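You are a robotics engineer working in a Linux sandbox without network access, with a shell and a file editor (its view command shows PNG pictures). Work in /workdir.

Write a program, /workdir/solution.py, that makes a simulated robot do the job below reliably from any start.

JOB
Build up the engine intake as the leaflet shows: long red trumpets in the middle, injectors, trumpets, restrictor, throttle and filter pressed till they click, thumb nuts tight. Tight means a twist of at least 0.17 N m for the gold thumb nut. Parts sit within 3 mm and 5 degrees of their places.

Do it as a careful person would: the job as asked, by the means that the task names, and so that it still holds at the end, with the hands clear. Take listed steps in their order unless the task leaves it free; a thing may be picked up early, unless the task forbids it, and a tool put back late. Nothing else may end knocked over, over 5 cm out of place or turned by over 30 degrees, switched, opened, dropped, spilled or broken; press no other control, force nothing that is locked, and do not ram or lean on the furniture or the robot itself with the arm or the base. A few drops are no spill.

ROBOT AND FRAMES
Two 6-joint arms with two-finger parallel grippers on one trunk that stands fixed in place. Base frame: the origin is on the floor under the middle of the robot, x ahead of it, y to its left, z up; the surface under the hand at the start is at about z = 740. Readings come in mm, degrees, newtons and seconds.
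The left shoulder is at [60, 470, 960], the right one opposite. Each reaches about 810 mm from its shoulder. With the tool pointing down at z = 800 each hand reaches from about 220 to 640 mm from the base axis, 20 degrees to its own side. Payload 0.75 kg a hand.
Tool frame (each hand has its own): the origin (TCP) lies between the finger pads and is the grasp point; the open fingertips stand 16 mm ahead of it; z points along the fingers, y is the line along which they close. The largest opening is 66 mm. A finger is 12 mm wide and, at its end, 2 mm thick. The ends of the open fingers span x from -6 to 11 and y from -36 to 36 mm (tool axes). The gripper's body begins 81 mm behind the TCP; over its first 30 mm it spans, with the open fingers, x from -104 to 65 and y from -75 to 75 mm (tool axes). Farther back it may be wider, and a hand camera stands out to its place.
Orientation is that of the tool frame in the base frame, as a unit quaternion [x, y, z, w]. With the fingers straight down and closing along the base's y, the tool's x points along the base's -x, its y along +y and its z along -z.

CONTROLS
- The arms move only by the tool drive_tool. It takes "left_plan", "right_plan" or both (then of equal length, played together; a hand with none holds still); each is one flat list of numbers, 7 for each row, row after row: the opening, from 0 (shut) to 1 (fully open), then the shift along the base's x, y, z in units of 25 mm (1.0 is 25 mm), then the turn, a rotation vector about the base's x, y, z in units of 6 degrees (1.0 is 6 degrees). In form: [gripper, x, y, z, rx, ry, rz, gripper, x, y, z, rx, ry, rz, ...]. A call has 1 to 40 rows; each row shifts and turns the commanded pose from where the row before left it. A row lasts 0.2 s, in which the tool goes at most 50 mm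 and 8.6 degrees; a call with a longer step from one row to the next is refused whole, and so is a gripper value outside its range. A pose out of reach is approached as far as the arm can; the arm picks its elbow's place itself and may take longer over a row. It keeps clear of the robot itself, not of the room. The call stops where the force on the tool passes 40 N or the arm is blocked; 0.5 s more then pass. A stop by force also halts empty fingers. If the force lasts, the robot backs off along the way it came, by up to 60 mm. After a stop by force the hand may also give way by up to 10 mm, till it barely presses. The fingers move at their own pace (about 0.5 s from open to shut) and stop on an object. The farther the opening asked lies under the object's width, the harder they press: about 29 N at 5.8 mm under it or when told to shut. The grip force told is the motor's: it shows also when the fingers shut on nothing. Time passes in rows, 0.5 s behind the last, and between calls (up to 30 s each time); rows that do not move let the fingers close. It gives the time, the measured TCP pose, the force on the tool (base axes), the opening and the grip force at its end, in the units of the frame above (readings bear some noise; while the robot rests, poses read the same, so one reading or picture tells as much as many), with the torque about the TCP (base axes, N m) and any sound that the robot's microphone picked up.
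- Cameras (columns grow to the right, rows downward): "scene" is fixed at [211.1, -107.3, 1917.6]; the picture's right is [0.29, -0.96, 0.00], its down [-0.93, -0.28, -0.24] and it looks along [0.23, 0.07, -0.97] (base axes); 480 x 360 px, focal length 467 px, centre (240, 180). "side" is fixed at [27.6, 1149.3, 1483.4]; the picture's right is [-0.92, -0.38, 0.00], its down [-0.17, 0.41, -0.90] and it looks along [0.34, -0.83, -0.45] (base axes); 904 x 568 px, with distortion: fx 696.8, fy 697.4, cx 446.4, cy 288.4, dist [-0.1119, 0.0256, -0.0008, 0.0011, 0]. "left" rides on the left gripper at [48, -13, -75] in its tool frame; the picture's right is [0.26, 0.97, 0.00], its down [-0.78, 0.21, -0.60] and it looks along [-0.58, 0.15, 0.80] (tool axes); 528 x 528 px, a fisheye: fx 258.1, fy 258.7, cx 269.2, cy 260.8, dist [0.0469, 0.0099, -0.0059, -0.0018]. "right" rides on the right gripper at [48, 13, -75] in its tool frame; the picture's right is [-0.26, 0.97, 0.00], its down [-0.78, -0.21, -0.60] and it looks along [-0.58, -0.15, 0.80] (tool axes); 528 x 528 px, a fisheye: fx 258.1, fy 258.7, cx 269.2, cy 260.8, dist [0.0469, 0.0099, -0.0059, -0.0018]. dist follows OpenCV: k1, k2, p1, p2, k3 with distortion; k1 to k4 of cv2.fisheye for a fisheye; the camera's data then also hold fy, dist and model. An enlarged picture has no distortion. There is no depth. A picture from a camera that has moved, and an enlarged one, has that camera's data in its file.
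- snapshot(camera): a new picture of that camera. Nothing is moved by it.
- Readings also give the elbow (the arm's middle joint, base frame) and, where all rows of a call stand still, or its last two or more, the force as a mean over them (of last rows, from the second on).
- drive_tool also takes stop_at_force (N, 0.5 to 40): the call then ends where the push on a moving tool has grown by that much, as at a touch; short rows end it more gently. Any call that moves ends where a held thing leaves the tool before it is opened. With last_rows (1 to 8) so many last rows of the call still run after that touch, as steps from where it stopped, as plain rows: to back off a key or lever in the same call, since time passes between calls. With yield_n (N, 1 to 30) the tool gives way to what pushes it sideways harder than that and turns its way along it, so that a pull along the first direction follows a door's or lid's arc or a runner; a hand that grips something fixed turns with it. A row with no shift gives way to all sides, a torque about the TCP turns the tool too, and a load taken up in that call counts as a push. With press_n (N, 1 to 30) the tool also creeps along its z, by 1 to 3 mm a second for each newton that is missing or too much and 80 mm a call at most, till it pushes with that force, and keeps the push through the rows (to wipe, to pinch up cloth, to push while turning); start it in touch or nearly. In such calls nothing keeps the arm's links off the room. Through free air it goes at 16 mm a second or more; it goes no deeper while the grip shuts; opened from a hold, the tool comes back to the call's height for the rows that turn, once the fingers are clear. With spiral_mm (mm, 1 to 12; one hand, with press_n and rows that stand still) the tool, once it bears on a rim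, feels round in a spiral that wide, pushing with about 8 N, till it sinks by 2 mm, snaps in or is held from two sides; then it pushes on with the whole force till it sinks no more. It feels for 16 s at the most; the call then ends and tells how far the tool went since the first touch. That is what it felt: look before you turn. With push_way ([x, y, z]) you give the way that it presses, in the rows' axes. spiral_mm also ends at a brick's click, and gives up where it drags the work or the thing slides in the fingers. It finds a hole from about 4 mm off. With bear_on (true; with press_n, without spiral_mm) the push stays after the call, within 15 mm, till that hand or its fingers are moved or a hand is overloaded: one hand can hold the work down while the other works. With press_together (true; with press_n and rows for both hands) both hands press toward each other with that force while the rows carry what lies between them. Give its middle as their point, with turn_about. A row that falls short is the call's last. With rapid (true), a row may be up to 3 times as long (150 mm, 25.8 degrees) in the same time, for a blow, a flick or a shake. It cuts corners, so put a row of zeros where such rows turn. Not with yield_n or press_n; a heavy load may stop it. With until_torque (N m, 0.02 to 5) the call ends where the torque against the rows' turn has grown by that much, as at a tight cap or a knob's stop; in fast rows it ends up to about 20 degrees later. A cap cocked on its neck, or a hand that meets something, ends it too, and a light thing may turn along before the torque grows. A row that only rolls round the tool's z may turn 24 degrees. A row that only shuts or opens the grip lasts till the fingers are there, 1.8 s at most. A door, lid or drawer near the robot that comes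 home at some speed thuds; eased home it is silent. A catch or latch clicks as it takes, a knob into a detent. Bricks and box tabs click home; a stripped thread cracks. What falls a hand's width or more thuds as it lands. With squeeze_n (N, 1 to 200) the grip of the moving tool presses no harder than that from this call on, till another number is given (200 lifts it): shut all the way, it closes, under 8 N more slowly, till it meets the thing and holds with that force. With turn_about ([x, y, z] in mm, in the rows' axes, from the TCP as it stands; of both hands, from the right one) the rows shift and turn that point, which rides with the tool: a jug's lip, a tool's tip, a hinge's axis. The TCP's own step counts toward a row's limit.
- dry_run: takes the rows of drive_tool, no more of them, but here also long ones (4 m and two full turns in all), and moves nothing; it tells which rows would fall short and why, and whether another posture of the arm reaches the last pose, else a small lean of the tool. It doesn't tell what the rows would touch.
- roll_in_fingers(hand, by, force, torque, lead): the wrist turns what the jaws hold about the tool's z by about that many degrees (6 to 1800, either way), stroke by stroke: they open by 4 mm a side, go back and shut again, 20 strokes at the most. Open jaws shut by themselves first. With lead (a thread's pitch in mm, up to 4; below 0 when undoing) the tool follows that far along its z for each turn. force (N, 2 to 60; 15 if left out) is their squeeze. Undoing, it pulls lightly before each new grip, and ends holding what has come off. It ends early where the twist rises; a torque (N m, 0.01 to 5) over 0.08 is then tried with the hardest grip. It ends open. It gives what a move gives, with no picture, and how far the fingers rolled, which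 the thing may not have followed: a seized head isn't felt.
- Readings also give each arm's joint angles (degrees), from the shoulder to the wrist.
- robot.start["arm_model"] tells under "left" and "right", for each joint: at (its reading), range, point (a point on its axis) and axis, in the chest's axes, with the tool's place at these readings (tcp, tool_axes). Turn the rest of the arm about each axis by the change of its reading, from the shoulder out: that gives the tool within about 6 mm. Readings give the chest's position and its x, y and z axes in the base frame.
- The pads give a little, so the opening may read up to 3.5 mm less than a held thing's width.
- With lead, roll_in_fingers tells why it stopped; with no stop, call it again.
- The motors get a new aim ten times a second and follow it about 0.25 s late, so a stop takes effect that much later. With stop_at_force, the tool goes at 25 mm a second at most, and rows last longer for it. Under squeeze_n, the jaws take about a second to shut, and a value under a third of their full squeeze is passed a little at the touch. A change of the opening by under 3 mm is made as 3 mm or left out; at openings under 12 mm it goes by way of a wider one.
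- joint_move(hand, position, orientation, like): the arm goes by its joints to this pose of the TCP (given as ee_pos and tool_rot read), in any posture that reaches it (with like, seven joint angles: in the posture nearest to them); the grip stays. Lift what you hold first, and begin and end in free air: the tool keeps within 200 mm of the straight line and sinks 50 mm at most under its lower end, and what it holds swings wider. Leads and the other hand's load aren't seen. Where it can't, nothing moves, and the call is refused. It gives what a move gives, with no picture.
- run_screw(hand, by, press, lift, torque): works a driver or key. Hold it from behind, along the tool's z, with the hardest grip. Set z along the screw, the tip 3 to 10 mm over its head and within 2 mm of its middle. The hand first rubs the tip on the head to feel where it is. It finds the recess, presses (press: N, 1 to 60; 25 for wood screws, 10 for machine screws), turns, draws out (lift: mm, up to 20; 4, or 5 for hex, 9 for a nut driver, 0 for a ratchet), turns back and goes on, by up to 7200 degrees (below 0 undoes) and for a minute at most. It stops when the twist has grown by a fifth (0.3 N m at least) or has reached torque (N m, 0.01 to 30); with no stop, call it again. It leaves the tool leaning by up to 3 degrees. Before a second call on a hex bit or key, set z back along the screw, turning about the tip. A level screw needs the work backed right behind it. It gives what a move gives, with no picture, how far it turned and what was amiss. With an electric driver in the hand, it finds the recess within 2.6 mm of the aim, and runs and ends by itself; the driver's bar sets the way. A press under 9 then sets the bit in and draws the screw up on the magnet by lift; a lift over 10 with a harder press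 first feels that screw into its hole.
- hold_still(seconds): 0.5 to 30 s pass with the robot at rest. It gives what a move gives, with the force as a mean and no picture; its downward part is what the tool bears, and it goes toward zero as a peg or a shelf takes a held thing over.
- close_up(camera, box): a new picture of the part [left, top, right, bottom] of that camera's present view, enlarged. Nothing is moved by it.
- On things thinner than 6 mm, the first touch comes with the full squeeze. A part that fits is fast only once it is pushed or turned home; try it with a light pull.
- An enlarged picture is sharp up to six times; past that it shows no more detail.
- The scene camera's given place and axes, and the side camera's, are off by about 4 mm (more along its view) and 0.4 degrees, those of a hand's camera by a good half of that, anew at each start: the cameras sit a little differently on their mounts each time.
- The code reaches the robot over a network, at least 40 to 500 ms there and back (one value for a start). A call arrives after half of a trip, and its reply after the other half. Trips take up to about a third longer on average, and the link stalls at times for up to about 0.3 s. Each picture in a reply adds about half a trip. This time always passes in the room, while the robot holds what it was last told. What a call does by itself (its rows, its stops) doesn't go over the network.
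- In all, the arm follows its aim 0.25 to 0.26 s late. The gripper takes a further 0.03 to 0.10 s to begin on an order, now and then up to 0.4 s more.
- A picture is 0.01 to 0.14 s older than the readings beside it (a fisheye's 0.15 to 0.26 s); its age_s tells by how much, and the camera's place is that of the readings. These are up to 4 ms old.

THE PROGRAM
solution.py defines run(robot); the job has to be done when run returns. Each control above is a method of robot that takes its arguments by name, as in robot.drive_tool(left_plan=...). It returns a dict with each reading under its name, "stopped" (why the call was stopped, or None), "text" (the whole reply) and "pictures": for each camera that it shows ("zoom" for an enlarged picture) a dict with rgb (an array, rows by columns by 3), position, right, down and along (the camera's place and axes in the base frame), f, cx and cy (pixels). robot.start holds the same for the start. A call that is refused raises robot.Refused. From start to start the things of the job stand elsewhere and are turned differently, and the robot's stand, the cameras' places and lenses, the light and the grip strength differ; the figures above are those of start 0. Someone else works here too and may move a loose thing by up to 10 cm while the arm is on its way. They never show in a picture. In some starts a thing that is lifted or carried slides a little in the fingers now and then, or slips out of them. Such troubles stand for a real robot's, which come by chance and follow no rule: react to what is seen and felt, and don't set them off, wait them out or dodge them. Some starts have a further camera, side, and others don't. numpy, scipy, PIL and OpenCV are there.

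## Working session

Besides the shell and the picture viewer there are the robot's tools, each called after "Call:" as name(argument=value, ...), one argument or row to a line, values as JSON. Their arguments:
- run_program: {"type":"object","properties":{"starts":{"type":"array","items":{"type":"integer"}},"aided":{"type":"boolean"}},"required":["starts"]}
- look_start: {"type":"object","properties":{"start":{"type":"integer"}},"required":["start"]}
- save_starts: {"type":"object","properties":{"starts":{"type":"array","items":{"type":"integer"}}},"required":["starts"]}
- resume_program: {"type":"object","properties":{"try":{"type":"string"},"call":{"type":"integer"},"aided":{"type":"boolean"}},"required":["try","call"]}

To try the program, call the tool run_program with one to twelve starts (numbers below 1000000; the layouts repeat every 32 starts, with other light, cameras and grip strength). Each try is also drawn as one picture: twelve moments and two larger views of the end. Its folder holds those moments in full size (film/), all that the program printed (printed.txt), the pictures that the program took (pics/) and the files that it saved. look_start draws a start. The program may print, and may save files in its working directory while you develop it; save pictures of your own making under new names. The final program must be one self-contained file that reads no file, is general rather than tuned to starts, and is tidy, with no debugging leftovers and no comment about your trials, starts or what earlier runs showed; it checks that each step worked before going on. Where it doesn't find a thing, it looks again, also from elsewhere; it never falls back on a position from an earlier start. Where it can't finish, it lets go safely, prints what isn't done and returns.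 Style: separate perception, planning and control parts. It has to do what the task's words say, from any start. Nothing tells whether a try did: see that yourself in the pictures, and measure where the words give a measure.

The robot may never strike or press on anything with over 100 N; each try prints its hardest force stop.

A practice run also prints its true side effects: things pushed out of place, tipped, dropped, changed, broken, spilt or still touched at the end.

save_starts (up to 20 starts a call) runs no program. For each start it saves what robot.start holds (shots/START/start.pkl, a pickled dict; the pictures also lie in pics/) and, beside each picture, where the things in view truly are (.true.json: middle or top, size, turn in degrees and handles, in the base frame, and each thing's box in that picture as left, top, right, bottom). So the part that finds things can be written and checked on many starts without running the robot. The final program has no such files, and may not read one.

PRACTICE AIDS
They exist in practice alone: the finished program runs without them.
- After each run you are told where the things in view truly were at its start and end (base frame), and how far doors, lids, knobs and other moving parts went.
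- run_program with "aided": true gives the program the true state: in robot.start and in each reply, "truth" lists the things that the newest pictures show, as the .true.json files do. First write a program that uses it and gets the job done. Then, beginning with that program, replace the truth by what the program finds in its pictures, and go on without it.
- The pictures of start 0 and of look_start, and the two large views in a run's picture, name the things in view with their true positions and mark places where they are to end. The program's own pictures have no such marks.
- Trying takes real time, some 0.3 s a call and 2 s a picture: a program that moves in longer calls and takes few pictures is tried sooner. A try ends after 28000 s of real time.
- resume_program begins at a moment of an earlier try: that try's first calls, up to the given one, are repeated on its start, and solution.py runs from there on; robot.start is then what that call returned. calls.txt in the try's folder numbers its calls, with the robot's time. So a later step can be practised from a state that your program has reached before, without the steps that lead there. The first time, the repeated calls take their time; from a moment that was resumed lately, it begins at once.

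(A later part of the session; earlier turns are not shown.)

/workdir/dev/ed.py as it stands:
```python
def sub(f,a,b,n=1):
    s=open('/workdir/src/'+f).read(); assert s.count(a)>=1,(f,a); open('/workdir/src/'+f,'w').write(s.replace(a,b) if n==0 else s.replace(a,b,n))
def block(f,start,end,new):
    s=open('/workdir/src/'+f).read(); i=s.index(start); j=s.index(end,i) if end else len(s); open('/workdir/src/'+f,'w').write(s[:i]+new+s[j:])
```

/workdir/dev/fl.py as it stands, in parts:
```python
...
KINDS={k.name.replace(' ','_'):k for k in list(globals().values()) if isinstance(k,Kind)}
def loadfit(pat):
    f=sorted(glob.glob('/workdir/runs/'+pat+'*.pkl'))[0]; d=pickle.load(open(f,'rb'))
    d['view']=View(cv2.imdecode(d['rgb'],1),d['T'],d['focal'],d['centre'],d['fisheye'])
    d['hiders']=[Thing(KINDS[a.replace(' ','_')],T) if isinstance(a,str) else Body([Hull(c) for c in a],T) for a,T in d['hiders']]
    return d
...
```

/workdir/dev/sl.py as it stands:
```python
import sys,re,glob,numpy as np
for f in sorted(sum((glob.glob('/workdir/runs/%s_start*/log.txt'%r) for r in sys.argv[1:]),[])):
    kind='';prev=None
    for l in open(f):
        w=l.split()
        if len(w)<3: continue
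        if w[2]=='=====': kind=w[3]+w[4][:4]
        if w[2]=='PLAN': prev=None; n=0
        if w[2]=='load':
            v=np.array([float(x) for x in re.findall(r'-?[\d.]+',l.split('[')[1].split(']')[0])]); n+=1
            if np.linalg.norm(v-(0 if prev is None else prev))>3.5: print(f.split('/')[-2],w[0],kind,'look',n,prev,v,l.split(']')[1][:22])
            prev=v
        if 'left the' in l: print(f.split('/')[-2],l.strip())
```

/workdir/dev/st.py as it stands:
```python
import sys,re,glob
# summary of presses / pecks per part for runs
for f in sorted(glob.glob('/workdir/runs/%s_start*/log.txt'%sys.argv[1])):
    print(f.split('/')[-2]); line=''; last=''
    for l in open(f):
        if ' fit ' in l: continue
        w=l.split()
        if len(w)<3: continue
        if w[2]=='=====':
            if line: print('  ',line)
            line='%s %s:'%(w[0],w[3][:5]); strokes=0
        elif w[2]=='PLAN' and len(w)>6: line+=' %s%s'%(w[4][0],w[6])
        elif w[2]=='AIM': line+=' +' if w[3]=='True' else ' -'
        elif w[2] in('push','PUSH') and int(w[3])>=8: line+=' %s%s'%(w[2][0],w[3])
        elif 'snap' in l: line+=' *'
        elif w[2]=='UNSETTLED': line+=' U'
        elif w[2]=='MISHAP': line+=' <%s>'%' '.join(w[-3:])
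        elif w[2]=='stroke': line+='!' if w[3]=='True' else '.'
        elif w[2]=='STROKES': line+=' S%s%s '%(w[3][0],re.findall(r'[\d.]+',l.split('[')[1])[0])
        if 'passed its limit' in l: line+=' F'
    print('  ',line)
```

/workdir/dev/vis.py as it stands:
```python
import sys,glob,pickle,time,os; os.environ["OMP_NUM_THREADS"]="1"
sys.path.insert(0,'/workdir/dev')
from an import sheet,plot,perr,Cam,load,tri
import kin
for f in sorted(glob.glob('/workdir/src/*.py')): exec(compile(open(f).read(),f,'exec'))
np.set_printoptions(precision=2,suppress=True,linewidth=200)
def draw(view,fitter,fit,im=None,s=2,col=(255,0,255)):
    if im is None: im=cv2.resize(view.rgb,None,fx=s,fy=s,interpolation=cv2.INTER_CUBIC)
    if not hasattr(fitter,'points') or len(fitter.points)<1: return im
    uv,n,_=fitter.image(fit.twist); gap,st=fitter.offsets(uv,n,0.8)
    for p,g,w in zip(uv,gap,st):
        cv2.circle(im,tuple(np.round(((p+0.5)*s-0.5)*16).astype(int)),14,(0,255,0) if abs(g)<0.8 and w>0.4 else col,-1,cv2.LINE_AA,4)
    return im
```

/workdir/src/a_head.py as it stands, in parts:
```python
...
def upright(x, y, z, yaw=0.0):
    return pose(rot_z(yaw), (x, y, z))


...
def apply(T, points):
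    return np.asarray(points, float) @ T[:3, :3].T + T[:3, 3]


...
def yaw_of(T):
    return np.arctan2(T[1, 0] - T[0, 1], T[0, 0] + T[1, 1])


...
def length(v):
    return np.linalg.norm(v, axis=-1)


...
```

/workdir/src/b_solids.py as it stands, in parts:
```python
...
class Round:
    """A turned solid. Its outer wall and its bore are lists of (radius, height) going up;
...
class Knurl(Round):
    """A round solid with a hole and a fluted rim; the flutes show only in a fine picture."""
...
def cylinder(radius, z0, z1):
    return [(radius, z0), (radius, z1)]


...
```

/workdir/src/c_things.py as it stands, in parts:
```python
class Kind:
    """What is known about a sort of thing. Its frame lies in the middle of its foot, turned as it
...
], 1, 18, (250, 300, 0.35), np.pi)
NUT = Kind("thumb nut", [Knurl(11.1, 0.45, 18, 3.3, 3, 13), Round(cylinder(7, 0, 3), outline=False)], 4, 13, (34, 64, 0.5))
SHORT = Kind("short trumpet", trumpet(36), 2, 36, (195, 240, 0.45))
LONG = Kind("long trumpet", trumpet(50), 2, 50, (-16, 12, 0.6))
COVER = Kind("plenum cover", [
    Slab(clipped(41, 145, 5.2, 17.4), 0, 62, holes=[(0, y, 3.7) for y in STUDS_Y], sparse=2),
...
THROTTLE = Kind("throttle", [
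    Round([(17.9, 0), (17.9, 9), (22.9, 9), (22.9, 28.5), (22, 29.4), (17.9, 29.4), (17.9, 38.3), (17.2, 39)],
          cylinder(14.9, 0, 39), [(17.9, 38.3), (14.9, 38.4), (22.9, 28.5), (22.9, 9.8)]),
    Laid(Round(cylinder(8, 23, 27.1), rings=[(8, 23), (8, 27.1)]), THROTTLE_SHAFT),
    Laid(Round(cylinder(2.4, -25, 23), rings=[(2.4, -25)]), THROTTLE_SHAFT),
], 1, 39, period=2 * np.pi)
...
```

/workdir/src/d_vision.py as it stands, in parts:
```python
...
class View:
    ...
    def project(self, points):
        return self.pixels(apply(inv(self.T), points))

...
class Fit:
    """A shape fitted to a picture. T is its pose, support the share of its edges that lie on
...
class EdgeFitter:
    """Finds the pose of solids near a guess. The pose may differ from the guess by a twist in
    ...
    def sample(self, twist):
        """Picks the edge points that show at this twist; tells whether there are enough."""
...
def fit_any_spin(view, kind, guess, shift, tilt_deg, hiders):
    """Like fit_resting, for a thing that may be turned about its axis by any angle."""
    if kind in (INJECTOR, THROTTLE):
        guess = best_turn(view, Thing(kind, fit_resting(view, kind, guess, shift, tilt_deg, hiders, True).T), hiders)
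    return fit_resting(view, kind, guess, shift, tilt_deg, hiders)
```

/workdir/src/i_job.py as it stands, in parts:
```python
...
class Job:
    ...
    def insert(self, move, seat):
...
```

```bash
cd /workdir/dev; cat > i5.py <<'E'
from fl import *
import re
def test(pat):
    d=loadfit(pat); kind=KINDS[d['name']]
    if d['guess'][2,3]>742 or d['guess'][2,3]<738: return
    T=d['fit'] if length(d['fit'][:3,3]-d['guess'][:3,3])<8 else d['guess']; T=upright(*T[:2,3],740,yaw_of(T))
    r=[fit_any_spin(d['view'],kind,G,(4,4,2),1,d['hiders']) for G in (T,T@kind.flipped)]
    print(pat[:22],kind.name,'up %.2f flip %.2f'%(r[0].support,r[1].support), 'z %.1f %.1f'%(r[0].T[2,3]-740,apply(r[1].T,(0,0,kind.height))[2]-740),flush=True)
    return True
for p in ('025_start3/fits/1623','025_start3/fits/1648'): test(p)
for name,n in (('throttle',9),('thumb_nut',5),('air_filter',3),('restrictor',3)):
    k=0
    for run in sorted(glob.glob('/workdir/runs/027_start*')+glob.glob('/workdir/runs/025_start*')):
        fs=sorted(glob.glob(run+'/fits/*%s.pkl'%name))
        if fs and k<n: k+=bool(test(fs[0][len('/workdir/runs/'):-4]))
E
python i5.py
```

```text
025_start3/fits/1623 throttle up 0.56 flip 0.68 z 2.6 1.9
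025_start0/fits/2137_2 throttle up 0.69 flip 0.63 z 1.9 1.9
025_start1/fits/1562_2 throttle up 0.64 flip 0.64 z 1.2 1.3
025_start3/fits/1600_2 throttle up 0.69 flip 0.65 z 1.5 1.5
025_start5/fits/1641_2 throttle up 0.67 flip 0.62 z 0.6 0.4
025_start6/fits/1793_2 throttle up 0.66 flip 0.63 z -1.5 -1.5
027_start10/fits/1553_ throttle up 0.66 flip 0.65 z -0.7 -0.7
027_start2/fits/1568_2 throttle up 0.62 flip 0.58 z 1.5 1.4
027_start3/fits/1495_2 throttle up 0.70 flip 0.69 z 1.1 1.1
027_start7/fits/1534_2 throttle up 0.63 flip 0.55 z 0.0 -0.1
025_start0/fits/0259_0 thumb nut up 0.86 flip 0.84 z -1.2 1.7
025_start1/fits/0232_0 thumb nut up 0.86 flip 0.85 z 0.0 2.9
025_start2/fits/0263_0 thumb nut up 0.89 flip 0.88 z -0.4 2.5
025_start3/fits/0244_0 thumb nut up 0.87 flip 0.86 z 1.2 4.1
025_start5/fits/0228_0 thumb nut up 0.88 flip 0.87 z 0.4 3.4
025_start0/fits/2178_2 air filter up 0.84 flip 0.24 z 1.2 -0.2
025_start1/fits/1611_2 air filter up 0.82 flip 0.24 z 0.7 -0.9
025_start5/fits/1683_2 air filter up 0.80 flip 0.27 z 1.0 -0.4
025_start0/fits/2033_2 restrictor up 0.82 flip 0.42 z 2.0 -0.5
025_start1/fits/1492_2 restrictor up 0.80 flip 0.43 z 1.7 -0.8
025_start3/fits/1531_2 restrictor up 0.82 flip 0.44 z 2.1 3.2
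```

```bash
cd /workdir/dev; cat > i6.py <<'E'
from fl import *
ims=[]
for pat in ('025_start3/fits/1623','025_start3/fits/1600_2','025_start1/fits/1562_2','027_start10/fits/1553_'):
    d=loadfit(pat); T=d['fit']; T=upright(*T[:2,3],740,yaw_of(T)); v=d['view']
    c=v.project(apply(T,THROTTLE.middle)); col=[]
    for G in (None,T,T@THROTTLE.flipped):
        if G is None: im=cv2.resize(v.rgb,None,fx=1.3,fy=1.3,interpolation=cv2.INTER_CUBIC)
        else:
            f=fit_any_spin(v,THROTTLE,G,(4,4,2),1,d['hiders']); F=EdgeFitter(v,THROTTLE.solids,f.T,np.ones(6),hiders=d['hiders']); F.sample(np.zeros(6)); im=draw(v,F,Fit(f.T),None,1.3)
        col.append(cv2.getRectSubPix(im,(340,340),tuple(map(float,c*1.3))))
    ims.append(np.vstack(col))
cv2.imwrite('../tmp/a.png',np.hstack(ims)[...,::-1])
E
python i6.py
```

```text
(no output)
```

View /workdir/tmp/a.png

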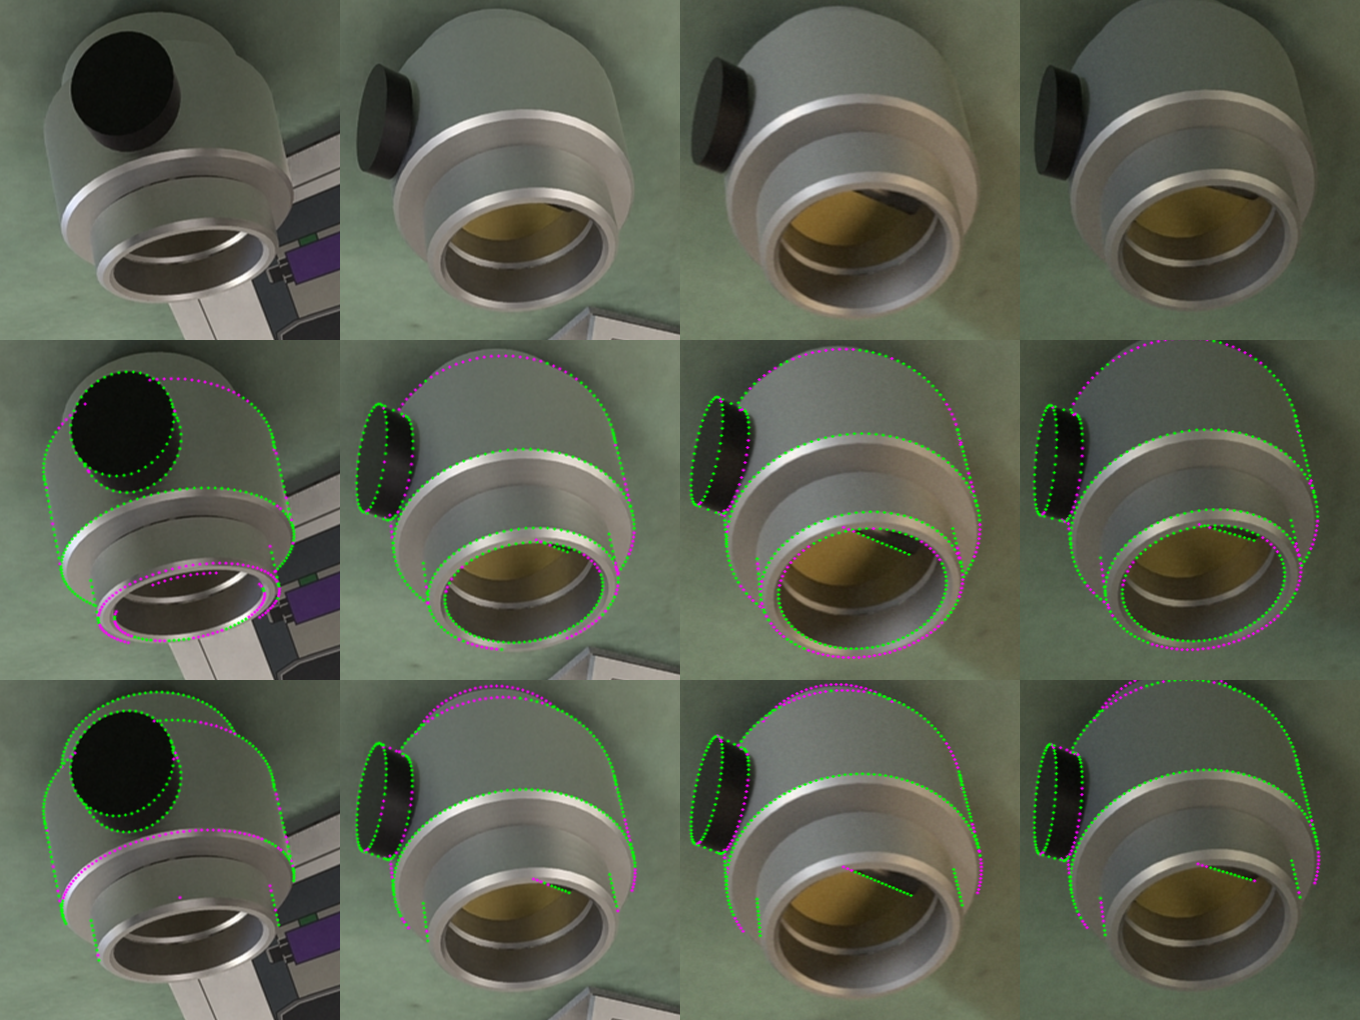

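```bash
cd /workdir; cat > tmp/e.py <<'E'
import sys; sys.path.insert(0,'/workdir/dev')
from ed import *
sub('c_things.py','NUT = Kind("thumb nut", [Knurl(11.1, 0.45, 18, 3.3, 3, 13), Round(cylinder(7, 0, 3), outline=False)], 4, 13, (34, 64, 0.5))',
'''NUT = Kind("thumb nut", [
    Knurl(11.1, 0.45, 18, 3.3, 3, 13),
    Round(cylinder(7, 0, 3), rings=[(7, 0), (3.3, 0)], outline=False),
], 4, 13, (34, 64, 0.5))''')
E
python tmp/e.py; cd dev; sed -i "s/for name,n in ((.*/for name,n in (('thumb_nut',6),):/; s/^for p in.*//" i5.py; python i5.py; cd ..; ./mk.sh x8 && echo built
```

```text
025_start0/fits/0259_0 thumb nut up 0.86 flip 0.59 z -1.2 1.7
025_start1/fits/0232_0 thumb nut up 0.86 flip 0.59 z 0.0 2.9
025_start2/fits/0263_0 thumb nut up 0.89 flip 0.62 z -0.4 2.5
025_start3/fits/0244_0 thumb nut up 0.87 flip 0.60 z 1.2 4.1
025_start5/fits/0228_0 thumb nut up 0.87 flip 0.61 z 0.4 3.4
025_start6/fits/0322_0 thumb nut up 0.84 flip 0.61 z 0.3 3.3
built
```

Call:
run_program(
  starts=[33,36,39,43,44,45,46,47],
  aided=true,
)

```text
start 33: the program ran to its end; ended at 2612 s after 1562 calls; force stops 0; side effects: none; picture: runs/031_start33/film.png
truly, at the start (base frame, mm): rail pillar middle [507.0, 198.0, 763.0], turned -86.0 degrees; rail pillar middle [564.0, 248.0, 763.0], turned -76.0 degrees; fuel rail middle [265.0, -92.0, 749.0], turned -93.0 degrees; plenum cover middle [439.0, 337.0, 778.0], turned -3.0 degrees; fuel injector middle [347.0, 135.0, 773.0], turned -91.0 degrees; fuel injector middle [346.0, 80.0, 773.0], turned -91.0 degrees; fuel injector middle [345.0, 25.0, 773.0], turned -91.0 degrees; fuel injector middle [344.0, -30.0, 773.0], turned -91.0 degrees; gold thumb nut middle [287.0, 219.0, 746.0], turned -118.0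 degrees; gold thumb nut middle [338.0, 226.0, 746.0], turned -121.0 degrees; short intake trumpet middle [458.0, -193.0, 758.0], turned -89.0 degrees; long intake trumpet middle [340.0, -282.0, 765.0], turned -81.0 degrees; long intake trumpet middle [348.0, -141.0, 765.0], turned -92.0 degrees; short intake trumpet middle [380.0, -407.0, 758.0], turned -83.0 degrees; gold thumb nut middle [393.0, 225.0, 746.0], turned -79.0 degrees; gold thumb nut middle [512.0, 237.0, 746.0], turned -102.0 degrees
truly, at the end (base frame, mm): rail pillar middle [427.0, 84.0, 777.0], turned -126.0 degrees; rail pillar middle [427.0, -55.0, 777.0], turned -155.0 degrees; fuel rail middle [427.0, 14.0, 809.0], turned -90.0 degrees; plenum cover middle [505.0, 14.0, 834.0], turned -90.0 degrees; fuel injector middle [423.0, -20.0, 782.0], turned -90.0 degrees; fuel injector middle [423.0, 120.0, 782.0], turned -91.0 degrees; fuel injector middle [423.0, 50.0, 782.0], turned -90.0 degrees; fuel injector middle [423.0, -90.0, 782.0], turned -89.0 degrees; gold thumb nut middle [505.0, 85.0, 864.0], turned -95.0 degrees; gold thumb nut middle [505.0, -55.0, 864.0], turned -124.0 degrees; short intake trumpet middle [505.0, 120.0, 806.0], turned 34.0 degrees; long intake trumpet middle [505.0, -20.0, 813.0], turned -14.0 degrees; long intake trumpet middle [505.0, 50.0, 813.0], turned -101.0 degrees; short intake trumpet middle [505.0, -90.0, 806.0], turned 6.0 degrees; gold thumb nut middle [427.0, 85.0, 824.0], turned -125.0 degrees; gold thumb nut middle [427.0, -55.0, 824.0], turned 161.0 degrees
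0 MISHAP the jig wasn't found
done 10 clock 2612.3
real 2557s

start 36: the program ran to its end; ended at 3308 s after 1756 calls; force stops 0; side effects: none; picture: runs/031_start36/film.png
truly, at the start (base frame, mm): rail pillar middle [567.0, 174.0, 763.0], turned -68.0 degrees; rail pillar middle [621.0, 75.0, 763.0], turned -106.0 degrees; fuel rail middle [288.0, -112.0, 749.0], turned -88.0 degrees; plenum cover middle [585.0, 292.0, 778.0], turned 6.0 degrees; fuel injector middle [382.0, 77.0, 773.0], turned -93.0 degrees; fuel injector middle [379.0, 22.0, 773.0], turned -93.0 degrees; fuel injector middle [376.0, -33.0, 773.0], turned -93.0 degrees; fuel injector middle [374.0, -88.0, 773.0], turned -93.0 degrees; gold thumb nut middle [466.0, 144.0, 746.0], turned -68.0 degrees; gold thumb nut middle [294.0, 124.0, 746.0], turned -67.0 degrees; short intake trumpet middle [393.0, -238.0, 758.0], turned -95.0 degrees; long intake trumpet middle [329.0, -358.0, 765.0], turned -90.0 degrees; long intake trumpet middle [492.0, -224.0, 765.0], turned -88.0 degrees; short intake trumpet middle [464.0, -424.0, 758.0], turned -101.0 degrees; gold thumb nut middle [398.0, 176.0, 746.0], turned -81.0 degrees; gold thumb nut middle [523.0, 198.0, 746.0], turned -81.0 degrees
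truly, at the end (base frame, mm): rail pillar middle [477.0, -106.0, 777.0], turned -149.0 degrees; rail pillar middle [477.0, 34.0, 777.0], turned -86.0 degrees; fuel rail middle [478.0, -36.0, 809.0], turned -90.0 degrees; plenum cover middle [555.0, -36.0, 834.0], turned -90.0 degrees; fuel injector middle [473.0, 70.0, 782.0], turned -89.0 degrees; fuel injector middle [473.0, 0.0, 782.0], turned -91.0 degrees; fuel injector middle [473.0, -70.0, 782.0], turned -89.0 degrees; fuel injector middle [473.0, -140.0, 782.0], turned -90.0 degrees; gold thumb nut middle [477.0, 35.0, 824.0], turned -76.0 degrees; gold thumb nut middle [477.0, -105.0, 824.0], turned -75.0 degrees; short intake trumpet middle [555.0, 70.0, 806.0], turned -34.0 degrees; long intake trumpet middle [555.0, -70.0, 813.0], turned -4.0 degrees; long intake trumpet middle [555.0, 0.0, 813.0], turned -119.0 degrees; short intake trumpet middle [555.0, -140.0, 806.0], turned -21.0 degrees; gold thumb nut middle [555.0, 35.0, 864.0], turned -73.0 degrees; gold thumb nut middle [555.0, -105.0, 864.0], turned 154.0 degrees
0 MISHAP the jig wasn't found
done 10 clock 3307.7
real 3037s

start 39: the program ran to its end; ended at 2929 s after 1767 calls; force stops 0; side effects: none; picture: runs/031_start39/film.png
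truly, at the start (base frame, mm): rail pillar middle [657.0, 226.0, 763.0], turned -102.0 degrees; rail pillar middle [537.0, 227.0, 763.0], turned -107.0 degrees; fuel rail middle [314.0, 75.0, 749.0], turned -100.0 degrees; plenum cover middle [541.0, 426.0, 778.0], turned 0.0 degrees; fuel injector middle [392.0, 213.0, 773.0], turned -89.0 degrees; fuel injector middle [392.0, 158.0, 773.0], turned -89.0 degrees; fuel injector middle [393.0, 103.0, 773.0], turned -89.0 degrees; fuel injector middle [393.0, 48.0, 773.0], turned -89.0 degrees; gold thumb nut middle [335.0, 277.0, 746.0], turned -122.0 degrees; gold thumb nut middle [404.0, 345.0, 746.0], turned -122.0 degrees; short intake trumpet middle [418.0, -121.0, 758.0], turned -82.0 degrees; long intake trumpet middle [430.0, -289.0, 765.0], turned -69.0 degrees; long intake trumpet middle [497.0, -152.0, 765.0], turned -98.0 degrees; short intake trumpet middle [538.0, -340.0, 758.0], turned -68.0 degrees; gold thumb nut middle [489.0, 247.0, 746.0], turned -105.0 degrees; gold thumb nut middle [401.0, 288.0, 746.0], turned -127.0 degrees
truly, at the end (base frame, mm): rail pillar middle [477.0, -6.0, 777.0], turned -141.0 degrees; rail pillar middle [477.0, 135.0, 777.0], turned -89.0 degrees; fuel rail middle [478.0, 64.0, 809.0], turned -90.0 degrees; plenum cover middle [555.0, 65.0, 834.0], turned -90.0 degrees; fuel injector middle [473.0, 100.0, 782.0], turned -90.0 degrees; fuel injector middle [473.0, 30.0, 782.0], turned -90.0 degrees; fuel injector middle [473.0, 170.0, 782.0], turned -90.0 degrees; fuel injector middle [473.0, -40.0, 782.0], turned -90.0 degrees; gold thumb nut middle [555.0, 135.0, 864.0], turned 135.0 degrees; gold thumb nut middle [555.0, -5.0, 864.0], turned -103.0 degrees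; short intake trumpet middle [555.0, 170.0, 806.0], turned -88.0 degrees; long intake trumpet middle [555.0, 30.0, 813.0], turned -89.0 degrees; long intake trumpet middle [555.0, 100.0, 813.0], turned -73.0 degrees; short intake trumpet middle [555.0, -40.0, 806.0], turned -89.0 degrees; gold thumb nut middle [477.0, -5.0, 824.0], turned -121.0 degrees; gold thumb nut middle [477.0, 135.0, 824.0], turned 135.0 degrees
0 MISHAP the jig wasn't found
done 10 clock 2928.5
real 2750s

start 43: the program ran to its end; ended at 368 s after 251 calls; force stops 0; side effects: none; picture: runs/031_start43/film.png
truly, at the start (base frame, mm): rail pillar middle [605.0, 210.0, 763.0], turned -87.0 degrees; rail pillar middle [526.0, 261.0, 763.0], turned -79.0 degrees; fuel rail middle [264.0, -100.0, 749.0], turned -92.0 degrees; plenum cover middle [574.0, 360.0, 778.0], turned -14.0 degrees; fuel injector middle [338.0, 146.0, 773.0], turned -88.0 degrees; fuel injector middle [340.0, 91.0, 773.0], turned -88.0 degrees; fuel injector middle [343.0, 36.0, 773.0], turned -88.0 degrees; fuel injector middle [345.0, -19.0, 773.0], turned -88.0 degrees; gold thumb nut middle [369.0, 318.0, 746.0], turned -64.0 degrees; gold thumb nut middle [352.0, 225.0, 746.0], turned -103.0 degrees; short intake trumpet middle [339.0, -122.0, 758.0], turned -78.0 degrees; long intake trumpet middle [326.0, -293.0, 765.0], turned -111.0 degrees; long intake trumpet middle [447.0, -203.0, 765.0], turned -107.0 degrees; short intake trumpet middle [429.0, -420.0, 758.0], turned -63.0 degrees; gold thumb nut middle [281.0, 145.0, 746.0], turned -65.0 degrees; gold thumb nut middle [501.0, 204.0, 746.0], turned -61.0 degrees
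truly, at the end (base frame, mm): rail pillar middle [426.0, -55.0, 777.0], turned -94.0 degrees; rail pillar middle [427.0, 85.0, 777.0], turned -127.0 degrees; fuel rail middle [264.0, -100.0, 749.0], turned -92.0 degrees; plenum cover middle [574.0, 360.0, 778.0], turned -14.0 degrees; fuel injector middle [423.0, -20.0, 782.0], turned -90.0 degrees; fuel injector middle [423.0, 120.0, 782.0], turned -91.0 degrees; fuel injector middle [423.0, 50.0, 782.0], turned -90.0 degrees; fuel injector middle [423.0, -90.0, 782.0], turned -91.0 degrees; gold thumb nut middle [369.0, 318.0, 746.0], turned -64.0 degrees; gold thumb nut middle [352.0, 225.0, 746.0], turned -103.0 degrees; short intake trumpet middle [339.0, -122.0, 758.0], turned -78.0 degrees; long intake trumpet middle [326.0, -293.0, 765.0], turned -111.0 degrees; long intake trumpet middle [447.0, -203.0, 765.0], turned -107.0 degrees; short intake trumpet middle [429.0, -420.0, 758.0], turned -63.0 degrees; gold thumb nut middle [281.0, 145.0, 746.0], turned -65.0 degrees; gold thumb nut middle [501.0, 204.0, 746.0], turned -61.0 degrees
0 MISHAP the jig wasn't found
202 MISHAP no hand can bring the fuel rail to its place
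211 MISHAP no hand can bring the fuel rail to its place
219 MISHAP no hand can bring the fuel rail to its place
227 MISHAP no hand can bring the fuel rail to its place
235 MISHAP no hand can bring the fuel rail to its place
243 MISHAP no hand can bring the fuel rail to its place
251 MISHAP no hand can bring the fuel rail to its place
TROUBLE no hand can bring the fuel rail to its place
done 2 clock 352.7
real 450s

start 44: the program ran to its end; ended at 3648 s after 2180 calls; force stops 0; side effects: none; picture: runs/031_start44/film.png
truly, at the start (base frame, mm): rail pillar middle [580.0, 179.0, 763.0], turned -110.0 degrees; rail pillar middle [668.0, 251.0, 763.0], turned -113.0 degrees; fuel rail middle [362.0, -73.0, 749.0], turned -87.0 degrees; plenum cover middle [595.0, 346.0, 778.0], turned 9.0 degrees; fuel injector middle [428.0, 98.0, 773.0], turned -82.0 degrees; fuel injector middle [435.0, 44.0, 773.0], turned -82.0 degrees; fuel injector middle [442.0, -11.0, 773.0], turned -82.0 degrees; fuel injector middle [450.0, -65.0, 773.0], turned -82.0 degrees; gold thumb nut middle [354.0, 162.0, 746.0], turned -123.0 degrees; gold thumb nut middle [476.0, 197.0, 746.0], turned -100.0 degrees; short intake trumpet middle [482.0, -206.0, 758.0], turned -88.0 degrees; long intake trumpet middle [379.0, -272.0, 765.0], turned -123.0 degrees; long intake trumpet middle [560.0, -209.0, 765.0], turned -109.0 degrees; short intake trumpet middle [461.0, -401.0, 758.0], turned -96.0 degrees; gold thumb nut middle [413.0, 177.0, 746.0], turned -55.0 degrees; gold thumb nut middle [525.0, 187.0, 746.0], turned -127.0 degrees
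truly, at the end (base frame, mm): rail pillar middle [527.0, 84.0, 777.0], turned -95.0 degrees; rail pillar middle [527.0, -55.0, 777.0], turned 176.0 degrees; fuel rail middle [527.0, 15.0, 809.0], turned -90.0 degrees; plenum cover middle [604.0, 14.0, 834.0], turned -90.0 degrees; fuel injector middle [523.0, 120.0, 782.0], turned -90.0 degrees; fuel injector middle [523.0, 50.0, 782.0], turned -91.0 degrees; fuel injector middle [523.0, -90.0, 782.0], turned -90.0 degrees; fuel injector middle [523.0, -20.0, 782.0], turned -90.0 degrees; gold thumb nut middle [605.0, -55.0, 864.0], turned -179.0 degrees; gold thumb nut middle [527.0, -55.0, 824.0], turned 166.0 degrees; short intake trumpet middle [605.0, 120.0, 806.0], turned -59.0 degrees; long intake trumpet middle [605.0, -20.0, 813.0], turned -144.0 degrees; long intake trumpet middle [605.0, 50.0, 813.0], turned -118.0 degrees; short intake trumpet middle [605.0, -90.0, 806.0], turned -114.0 degrees; gold thumb nut middle [605.0, 85.0, 864.0], turned -124.0 degrees; gold thumb nut middle [527.0, 85.0, 824.0], turned -158.0 degrees
0 MISHAP the jig wasn't found
done 10 clock 3648.2
real 3334s

start 45: the program ran to its end; ended at 3382 s after 1947 calls; force stops 0; side effects: none; picture: runs/031_start45/film.png
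truly, at the start (base frame, mm): rail pillar middle [622.0, 208.0, 763.0], turned -71.0 degrees; rail pillar middle [531.0, 241.0, 763.0], turned -109.0 degrees; fuel rail middle [291.0, 75.0, 749.0], turned -88.0 degrees; plenum cover middle [510.0, 424.0, 778.0], turned 20.0 degrees; fuel injector middle [364.0, 117.0, 773.0], turned -83.0 degrees; fuel injector middle [370.0, 63.0, 773.0], turned -83.0 degrees; fuel injector middle [377.0, 8.0, 773.0], turned -83.0 degrees; fuel injector middle [383.0, -47.0, 773.0], turned -83.0 degrees; gold thumb nut middle [314.0, 251.0, 746.0], turned -92.0 degrees; gold thumb nut middle [355.0, 300.0, 746.0], turned -85.0 degrees; short intake trumpet middle [399.0, -152.0, 758.0], turned -124.0 degrees; long intake trumpet middle [394.0, -261.0, 765.0], turned -87.0 degrees; long intake trumpet middle [506.0, -121.0, 765.0], turned -102.0 degrees; short intake trumpet middle [409.0, -361.0, 758.0], turned -103.0 degrees; gold thumb nut middle [412.0, 184.0, 746.0], turned -97.0 degrees; gold thumb nut middle [627.0, 264.0, 746.0], turned -80.0 degrees
truly, at the end (base frame, mm): rail pillar middle [477.0, 134.0, 777.0], turned -162.0 degrees; rail pillar middle [477.0, -5.0, 777.0], turned -121.0 degrees; fuel rail middle [478.0, 65.0, 809.0], turned -90.0 degrees; plenum cover middle [555.0, 66.0, 834.0], turned -90.0 degrees; fuel injector middle [473.0, 170.0, 782.0], turned -91.0 degrees; fuel injector middle [473.0, 100.0, 782.0], turned -90.0 degrees; fuel injector middle [473.0, 30.0, 782.0], turned -92.0 degrees; fuel injector middle [473.0, -40.0, 782.0], turned -87.0 degrees; gold thumb nut middle [555.0, 135.0, 864.0], turned -53.0 degrees; gold thumb nut middle [555.0, -5.0, 864.0], turned -175.0 degrees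; short intake trumpet middle [555.0, 170.0, 806.0], turned -135.0 degrees; long intake trumpet middle [555.0, 30.0, 813.0], turned -109.0 degrees; long intake trumpet middle [555.0, 100.0, 813.0], turned -55.0 degrees; short intake trumpet middle [555.0, -40.0, 806.0], turned -130.0 degrees; gold thumb nut middle [477.0, 135.0, 824.0], turned -117.0 degrees; gold thumb nut middle [477.0, -5.0, 824.0], turned -145.0 degrees
0 MISHAP the jig wasn't found
845 MISHAP the long trumpet is not where it was
done 10 clock 3381.8
real 3125s

start 46: the program ran to its end; ended at 3497 s after 1931 calls; force stops 0; side effects: none; picture: runs/031_start46/film.png
truly, at the start (base frame, mm): rail pillar middle [555.0, 252.0, 763.0], turned -60.0 degrees; rail pillar middle [608.0, 233.0, 763.0], turned -64.0 degrees; fuel rail middle [311.0, 110.0, 749.0], turned -101.0 degrees; plenum cover middle [601.0, 408.0, 778.0], turned -19.0 degrees; fuel injector middle [411.0, 143.0, 773.0], turned -92.0 degrees; fuel injector middle [409.0, 88.0, 773.0], turned -92.0 degrees; fuel injector middle [407.0, 33.0, 773.0], turned -92.0 degrees; fuel injector middle [405.0, -22.0, 773.0], turned -92.0 degrees; gold thumb nut middle [473.0, 229.0, 746.0], turned -101.0 degrees; gold thumb nut middle [379.0, 273.0, 746.0], turned -77.0 degrees; short intake trumpet middle [394.0, -134.0, 758.0], turned -117.0 degrees; long intake trumpet middle [345.0, -265.0, 765.0], turned -94.0 degrees; long intake trumpet middle [498.0, -155.0, 765.0], turned -112.0 degrees; short intake trumpet middle [481.0, -357.0, 758.0], turned -97.0 degrees; gold thumb nut middle [415.0, 211.0, 746.0], turned -107.0 degrees; gold thumb nut middle [635.0, 287.0, 746.0], turned -118.0 degrees
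truly, at the end (base frame, mm): rail pillar middle [477.0, -5.0, 777.0], turned -66.0 degrees; rail pillar middle [477.0, 135.0, 777.0], turned -50.0 degrees; fuel rail middle [478.0, 65.0, 809.0], turned -90.0 degrees; plenum cover middle [554.0, 66.0, 834.0], turned -90.0 degrees; fuel injector middle [473.0, 170.0, 782.0], turned -90.0 degrees; fuel injector middle [473.0, 100.0, 782.0], turned -91.0 degrees; fuel injector middle [473.0, 30.0, 782.0], turned -90.0 degrees; fuel injector middle [473.0, -40.0, 782.0], turned -90.0 degrees; gold thumb nut middle [555.0, 135.0, 864.0], turned -87.0 degrees; gold thumb nut middle [555.0, -5.0, 864.0], turned -71.0 degrees; short intake trumpet middle [555.0, 170.0, 806.0], turned -120.0 degrees; long intake trumpet middle [555.0, 30.0, 813.0], turned -31.0 degrees; long intake trumpet middle [555.0, 100.0, 813.0], turned -68.0 degrees; short intake trumpet middle [555.0, -40.0, 806.0], turned -31.0 degrees; gold thumb nut middle [477.0, 135.0, 824.0], turned -130.0 degrees; gold thumb nut middle [477.0, -5.0, 824.0], turned -12.0 degrees
0 MISHAP the jig wasn't found
1051 MISHAP the short trumpet is not where it was
done 10 clock 3497.1
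real 3387s

start 47: the program ran to its end; ended at 2885 s after 1746 calls; force stops 0; side effects: none; picture: runs/031_start47/film.png
truly, at the start (base frame, mm): rail pillar middle [486.0, 151.0, 763.0], turned -91.0 degrees; rail pillar middle [605.0, 175.0, 763.0], turned -72.0 degrees; fuel rail middle [299.0, -53.0, 749.0], turned -83.0 degrees; plenum cover middle [593.0, 287.0, 778.0], turned -11.0 degrees; fuel injector middle [368.0, 100.0, 773.0], turned -89.0 degrees; fuel injector middle [368.0, 45.0, 773.0], turned -89.0 degrees; fuel injector middle [369.0, -10.0, 773.0], turned -89.0 degrees; fuel injector middle [369.0, -65.0, 773.0], turned -89.0 degrees; gold thumb nut middle [288.0, 128.0, 746.0], turned -108.0 degrees; gold thumb nut middle [376.0, 210.0, 746.0], turned -95.0 degrees; short intake trumpet middle [400.0, -183.0, 758.0], turned -115.0 degrees; long intake trumpet middle [311.0, -342.0, 765.0], turned -128.0 degrees; long intake trumpet middle [529.0, -217.0, 765.0], turned -101.0 degrees; short intake trumpet middle [436.0, -425.0, 758.0], turned -99.0 degrees; gold thumb nut middle [555.0, 190.0, 746.0], turned -91.0 degrees; gold thumb nut middle [421.0, 179.0, 746.0], turned -79.0 degrees
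truly, at the end (base frame, mm): rail pillar middle [477.0, -105.0, 777.0], turned -101.0 degrees; rail pillar middle [477.0, 34.0, 777.0], turned -111.0 degrees; fuel rail middle [477.0, -34.0, 809.0], turned -90.0 degrees; plenum cover middle [555.0, -34.0, 834.0], turned -91.0 degrees; fuel injector middle [473.0, 70.0, 782.0], turned -91.0 degrees; fuel injector middle [473.0, 0.0, 782.0], turned -90.0 degrees; fuel injector middle [473.0, -70.0, 782.0], turned -89.0 degrees; fuel injector middle [473.0, -140.0, 782.0], turned -90.0 degrees; gold thumb nut middle [477.0, -105.0, 824.0], turned -121.0 degrees; gold thumb nut middle [555.0, 35.0, 864.0], turned -85.0 degrees; short intake trumpet middle [555.0, 70.0, 806.0], turned -62.0 degrees; long intake trumpet middle [555.0, -70.0, 813.0], turned -171.0 degrees; long intake trumpet middle [555.0, 0.0, 813.0], turned -131.0 degrees; short intake trumpet middle [555.0, -140.0, 806.0], turned -17.0 degrees; gold thumb nut middle [477.0, 35.0, 824.0], turned -157.0 degrees; gold thumb nut middle [555.0, -105.0, 864.0], turned -155.0 degrees
0 MISHAP the jig wasn't found
done 10 clock 2884.9
real 2719s
```

```bash
cd /workdir; rm -rf src_v5; cp -r src src_v5; python dev/st.py 031 | cut -c1-170
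```

```text
031_start33
    <jig wasn't found>
   40 injec: r45 + p8 * p14
   66 injec: l45 + p8 p14 * p20
   93 injec: l45 + p8 p14 * p20
   116 injec: l45 + p8 * p14
   144 pilla: l30 +
   169 pilla: l15 +
   195 fuel: l30 U +
   225 thumb: l25 + Sr0. ................!!!!
   468 thumb: l10 - + Sl0. !...............! U!!!
   726 short: r15 + l20 + P8 * P14
   785 long: l35 + P8 P14 * P20
   826 long: r25 + P8 * P14
   869 short: r20 + U P8 * P14
   916 plenu: l35 +
   943 thumb: l40 + Sr35. .!.................!!!!
   1202 thumb: l20 + Sl35. ..!.............!!!!
   1430 restr: r35 + P8 P8 * P14
   1478 throt: r40 + P8 * P14
   1519 air: r40 + P8 * P14
031_start36
    <jig wasn't found>
   40 injec: r45 - + p8 * p14
   77 injec: l45 + p8 * p14
   103 injec: r45 + p8 * p14
   130 injec: r45 + p8 * p14
   156 pilla: l50 +
   182 pilla: l25 + l20 +
   229 fuel: r20 +
   258 thumb: r25 + Sr0. ..!.............!!!!
   498 thumb: l20 + Sl30. !..................!!!
   756 short: r45 - + P8 * P14
   804 long: r35 + P8 * P14
   844 long: r25 + P8 P14 * P20
   881 short: r20 - + P8 P14 * P20
   933 plenu: l50 U +
   964 thumb: l15 + r20 + Sr35. ...................!!!!!
   1265 thumb: l30 - + Sl45. ..!..!......!....!....!.!.!...!!!!
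   1633 restr: r35 + P8 P14 * P20
   1675 throt: r40 + P8 P14 * P20
   1714 air: r40 + P8 P14 * P20
031_start39
    <jig wasn't found>
   40 injec: r45 + p8 * p14
   64 injec: l45 + p8 * p14
   90 injec: l45 + p8 * p14
   114 injec: l45 + p8 * p14
   139 pilla: l30 - +
   176 pilla: l25 +
   200 fuel: l20 +
   223 thumb: l25 + Sl35. .......................!!!!!
   518 thumb: l20 - - - + Sl0. !...............!!!!
   777 short: l40 + P8 * P14
   809 long: r15 + l25 U + P8 P14 * P20
   869 long: r45 + P8 * P14
   909 short: r30 + P8 * P14
   950 plenu: l35 U +
   981 thumb: l40 + Sl50. !.!.!.!.!!.!.!.!.!.!....!.!.!.!
   1312 thumb: l20 + Sl30. ...................!!!!
   1577 restr: r55 + P8 P8 * P14
   1629 throt: r55 - - U - + P8 P14 * P20
   1713 air: r15 + l40 + P8 * P14
031_start43
    <jig wasn't found>
   40 injec: r45 + p8 p14 * p20
   65 injec: l45 + p8 * p14
   93 injec: l45 + p8 p14 * p20
   123 injec: r45 + p8 * p14
   148 pilla: l30 +
   171 pilla: l15 U +
   202 fuel: <to its place>
   211 fuel: <to its place>
   219 fuel: <to its place>
   227 fuel: <to its place>
   235 fuel: <to its place>
   243 fuel: <to its place>
   251 fuel: <to its place>
031_start44
    <jig wasn't found>
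   41 injec: r45 + + p8 * p14
   81 injec: l45 + p8 * p14
   106 injec: r50 + p8 p14 * p20
   131 injec: l45 - + p8 * p14
   166 pilla: l40 +
   190 pilla: l25 +
   219 fuel: l35 +
   245 thumb: l40 U - - - + Sr35. !.......................!!!!
   574 thumb: l20 + Sl30. ........!..........!!!!
   848 short: r15 + l25 + P8 * P14
   912 long: r20 + l40 + P8 * P14
   973 long: r45 U + P8 P14 * P20
   1016 short: r35 + P8 * P14
   1056 plenu: l55 +
   1086 thumb: r45 + Sr50. !!!!.!!.!.!!!!!!.!.!!.!!!!!!!!!.!!!!.!!!!.!!....!!!!!
   1605 thumb: l35 - + Sl45. .!!.!.!.......!.!....!....!.!.!!
   1965 restr: r55 + P8 P14 P20 P25 P8 P14 P20 P25 P8 * P14
   2041 throt: r35 + l50 - - + P8 P14 * P20
   2115 air: r20 + l55 l55 + P8 * P14
031_start45
    <jig wasn't found>
   38 injec: l45 + p8 * p14
   65 injec: r40 + p8 * p14
   92 injec: l45 + * p8
   116 injec: l45 - + p8 * p14
   150 pilla: l30 +
   181 pilla: l25 +
   208 fuel: l15 +
   238 thumb: l25 U + Sl35. .....!.................!!!!
   531 thumb: l15 + Sl0. ................!!!!
   784 short: l45 + P8 * P14
   820 long: r20 + l20 <where it was>
   852 long: l20 + P8 P14 * P20
   893 long: r45 U + P8 * P14
   935 short: r30 + P8 * P14
   974 plenu: l35 +
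   1000 thumb: l40 U - + Sl50. .........!!....!..!..!!!!..!.!!!!.!....!.!.!...!!!!
   1525 thumb: l20 + Sl30. ...................!!!!
   1792 restr: r55 + P8 P8 * P14
   1847 throt: r55 U + P8 * P14
   1889 air: r15 + l40 + P8 * P14
031_start46
    <jig wasn't found>
   41 injec: l45 + p8 * p14
   66 injec: r45 + p8 p14 * p20
   92 injec: l45 + p8 p14 * p20
   117 injec: l45 + p8 * p14
   141 pilla: l30 - +
   179 pilla: l30 +
   205 fuel: l20 - +
   242 thumb: l25 + Sl35. !.......................!!!!!!!!!!!!!!!!!!!!
   669 thumb: l10 + Sl0. ................!!!!
   916 short: l40 + P8 P14 * P20
   950 long: r15 + l20 + P8 P14 * P20
   1008 long: r40 + P8 * P14
   1048 short: r30 <where it was>
   1061 short: r30 + P8 P14 * P20
   1100 plenu: l35 +
   1126 thumb: l40 + Sl50. !!..!...!.!.!.!....!!.!.!.!.!.!...!!!
   1507 thumb: l25 + Sl30. ...................!!!
   1765 restr: r55 + P8 * P14
   1803 throt: r20 U + l35 + P8 * P14
   1868 air: r15 + l40 U + P8 * P14
031_start47
    <jig wasn't found>
   39 injec: r45 + p8 * p14
   62 injec: r45 + p8 * p14
   88 injec: l45 + p8 * p14
   114 injec: r45 + p8 * p14
   139 pilla: l50 - - - +
   192 pilla: l25 +
   220 fuel: r25 +
   246 thumb: r25 + Sr5. !..............!!!
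   463 thumb: l20 - - - + Sl30. ...!...............!!!!
   759 short: r15 + l25 + P8 P14 * P20
   819 long: r40 + P8 P14 * P20
   854 long: r30 + P8 * P14
   888 short: r20 + P8 * P14
   926 plenu: l50 U +
   958 thumb: l10 U + r25 + Sr45. .!.!.......!.......!!!!
   1246 thumb: l35 - + Sl45. !.!.!.....!...!....!!.!....!.!!!!!
   1617 restr: r35 + P8 P14 P20 P25 P8 * P14
   1668 throt: r40 + P8 * P14
   1708 air: r45 + P8 * P14
```

```bash
cd /workdir; cat dev/p1.py; cat dev/p4.py | head -30; python dev/sl.py 031 | cut -c1-200
```

```text
from fl import *
class FakeArm:
    def __init__(s,name):
        s.name=name; s.tried=[]; sd=1 if name=='left' else -1; s.shoulder=np.array([60,470.*sd,960]); s.mount=pose(p=(48,-13*sd,-75)); s.calibration=Calibration(s.shoulder,s.mount)
arms=[FakeArm('left'),FakeArm('right')]
table=Slab(rectangle(230,1000,-700,700),-1000,3000)
def layout(i):
    things=[Thing(KINDS[n.replace(' ','_')],T) for n,T in pickle.load(open(f'/workdir/tmp/lay{i}.pkl','rb'))]
    rack=next(t for t in things if t.kind is RACK)
    things+=[Thing(INJECTOR,rack.T@pose(p=(0,y,RACK_FLOOR_Z))) for y in RACK_SLOTS_Y]+[Thing(STAND,upright(0,0,TABLE_Z))]
    return things
def bring(things,seat,cands=None):
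    jig=things[0]; o=''
    for k in range(5):
        m=Planner(arms,things,table).next_move(cands or [t for t in things if t.kind is seat.kind and t.seat is None],jig.T@seat.T,seat.depth+12)
        if m.arm is None: return o+' FAIL'
        m.thing.T=m.goal; l0,l1=round(lean_of(m.pick)/DEG),round(lean_of(m.place)/DEG)
        o+=' %s%s%d%s/%.0f%s'%(m.arm.name[0].upper(),'' if m.grip is GRIPS[seat.kind] else '*',l0,'' if abs(l0-l1)<2 else ':%d'%l1,m.cost,'' if m.final else '>')
        if m.final: m.thing.seat=seat; return o
    return o+' LOOP'
if __name__=='__main__':
  for i in map(int,sys.argv[1:]):
    things=layout(i); jig=things[0]; out=[]; t0=time.time()
    for name,seats in LEAFLET_STEPS:
        loose=[t for t in things if t.kind in [s.kind for s in seats] and t.seat is None]; my=np.mean([t.T[1,3] for t in loose])
        out.append(name[:4]+':'+''.join(bring(things,seat) for seat in sorted(seats,key=lambda s:-abs((jig.T@s.T)[1,3]-my))))
    print(i,jig.T[:2,3].round(),' | '.join(out),'%.0fs'%(time.time()-t0))
from p1 import *
things=layout(4); J=things[0]; pil=min((t for t in things if t.kind is PILLAR),key=lambda t:t.T[1,3]); obst=[t for t in things if t is not pil]; arm=arms[0]
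print(pil.T[:3,3],apply(inv(J.T),pil.T[:3,3]))
rx=lambda a: rot_of((a,0,0))
for height in (40,43,46):
  for opening in (30,25):
    balls=hand_balls(opening,arm.mount[:3,3]); out=[]
    for roll in (0,10,20,30,40,-10,-20,-30,-40):
        best=(-99,0,0,0)
        for h in range(-130,60,5):
            for l in range(-20,66,5):
                R=rot_z(h*DEG)@rx(roll*DEG)@rot_y(np.pi-l*DEG); T=pose(R,apply(pil.T,(0,0,height))-R@PINCH)
                e=min(ease(arm,T),ease(arm,shifted(T,40*UP)))
                if e>0: best=max(best,(clearance(balls,[shifted(T,k*UP) for k in (0,6,12,25)],obst,10.).min().round(1),h,l,round(e/DEG)))
        out.append('r%d: %.1f h%d l%d e%d'%(roll,*best))
    print(height,opening,' | '.join(out))
031_start33 756 shorttrum look 1 None [-1.   1.2  7.9]  tilt 4.3 open 49.3 T 
031_start33 1488 throttle[ look 2 [-0.3  1.4  1.7] [3.4 1.5 6.2]  tilt 1.8 open 34.2

031_start36 193 pillar[-78 look 1 None [-0.6 -0.2  4.2]  tilt 22.4 open 16.5 T
031_start39 817 longtrum look 1 None [-2.5  0.5 -2.9]  tilt 0.5 open 47.4 T 
031_start39 1638 throttle[ look 1 None [-1.1  3.   1.5]  tilt 1.4 open 39.4

031_start39 1642 throttle[ look 2 [-1.1  3.   1.5] [0.8 0.1 3.7]  tilt 7.9 open 34.7

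031_start44 226 fuelrail look 1 None [ 2.2 -1.5 -2.3]  tilt 0.4 open 21.8 T 
031_start45 1856 throttle[ look 1 None [-0.2  3.6  0.1]  tilt 1.9 open 39.2

031_start45 1920 airfilt look 2 [-0.3  0.  -2.1] [ 4.1 -0.2  2.6]  tilt 1.1 open 47.2
```

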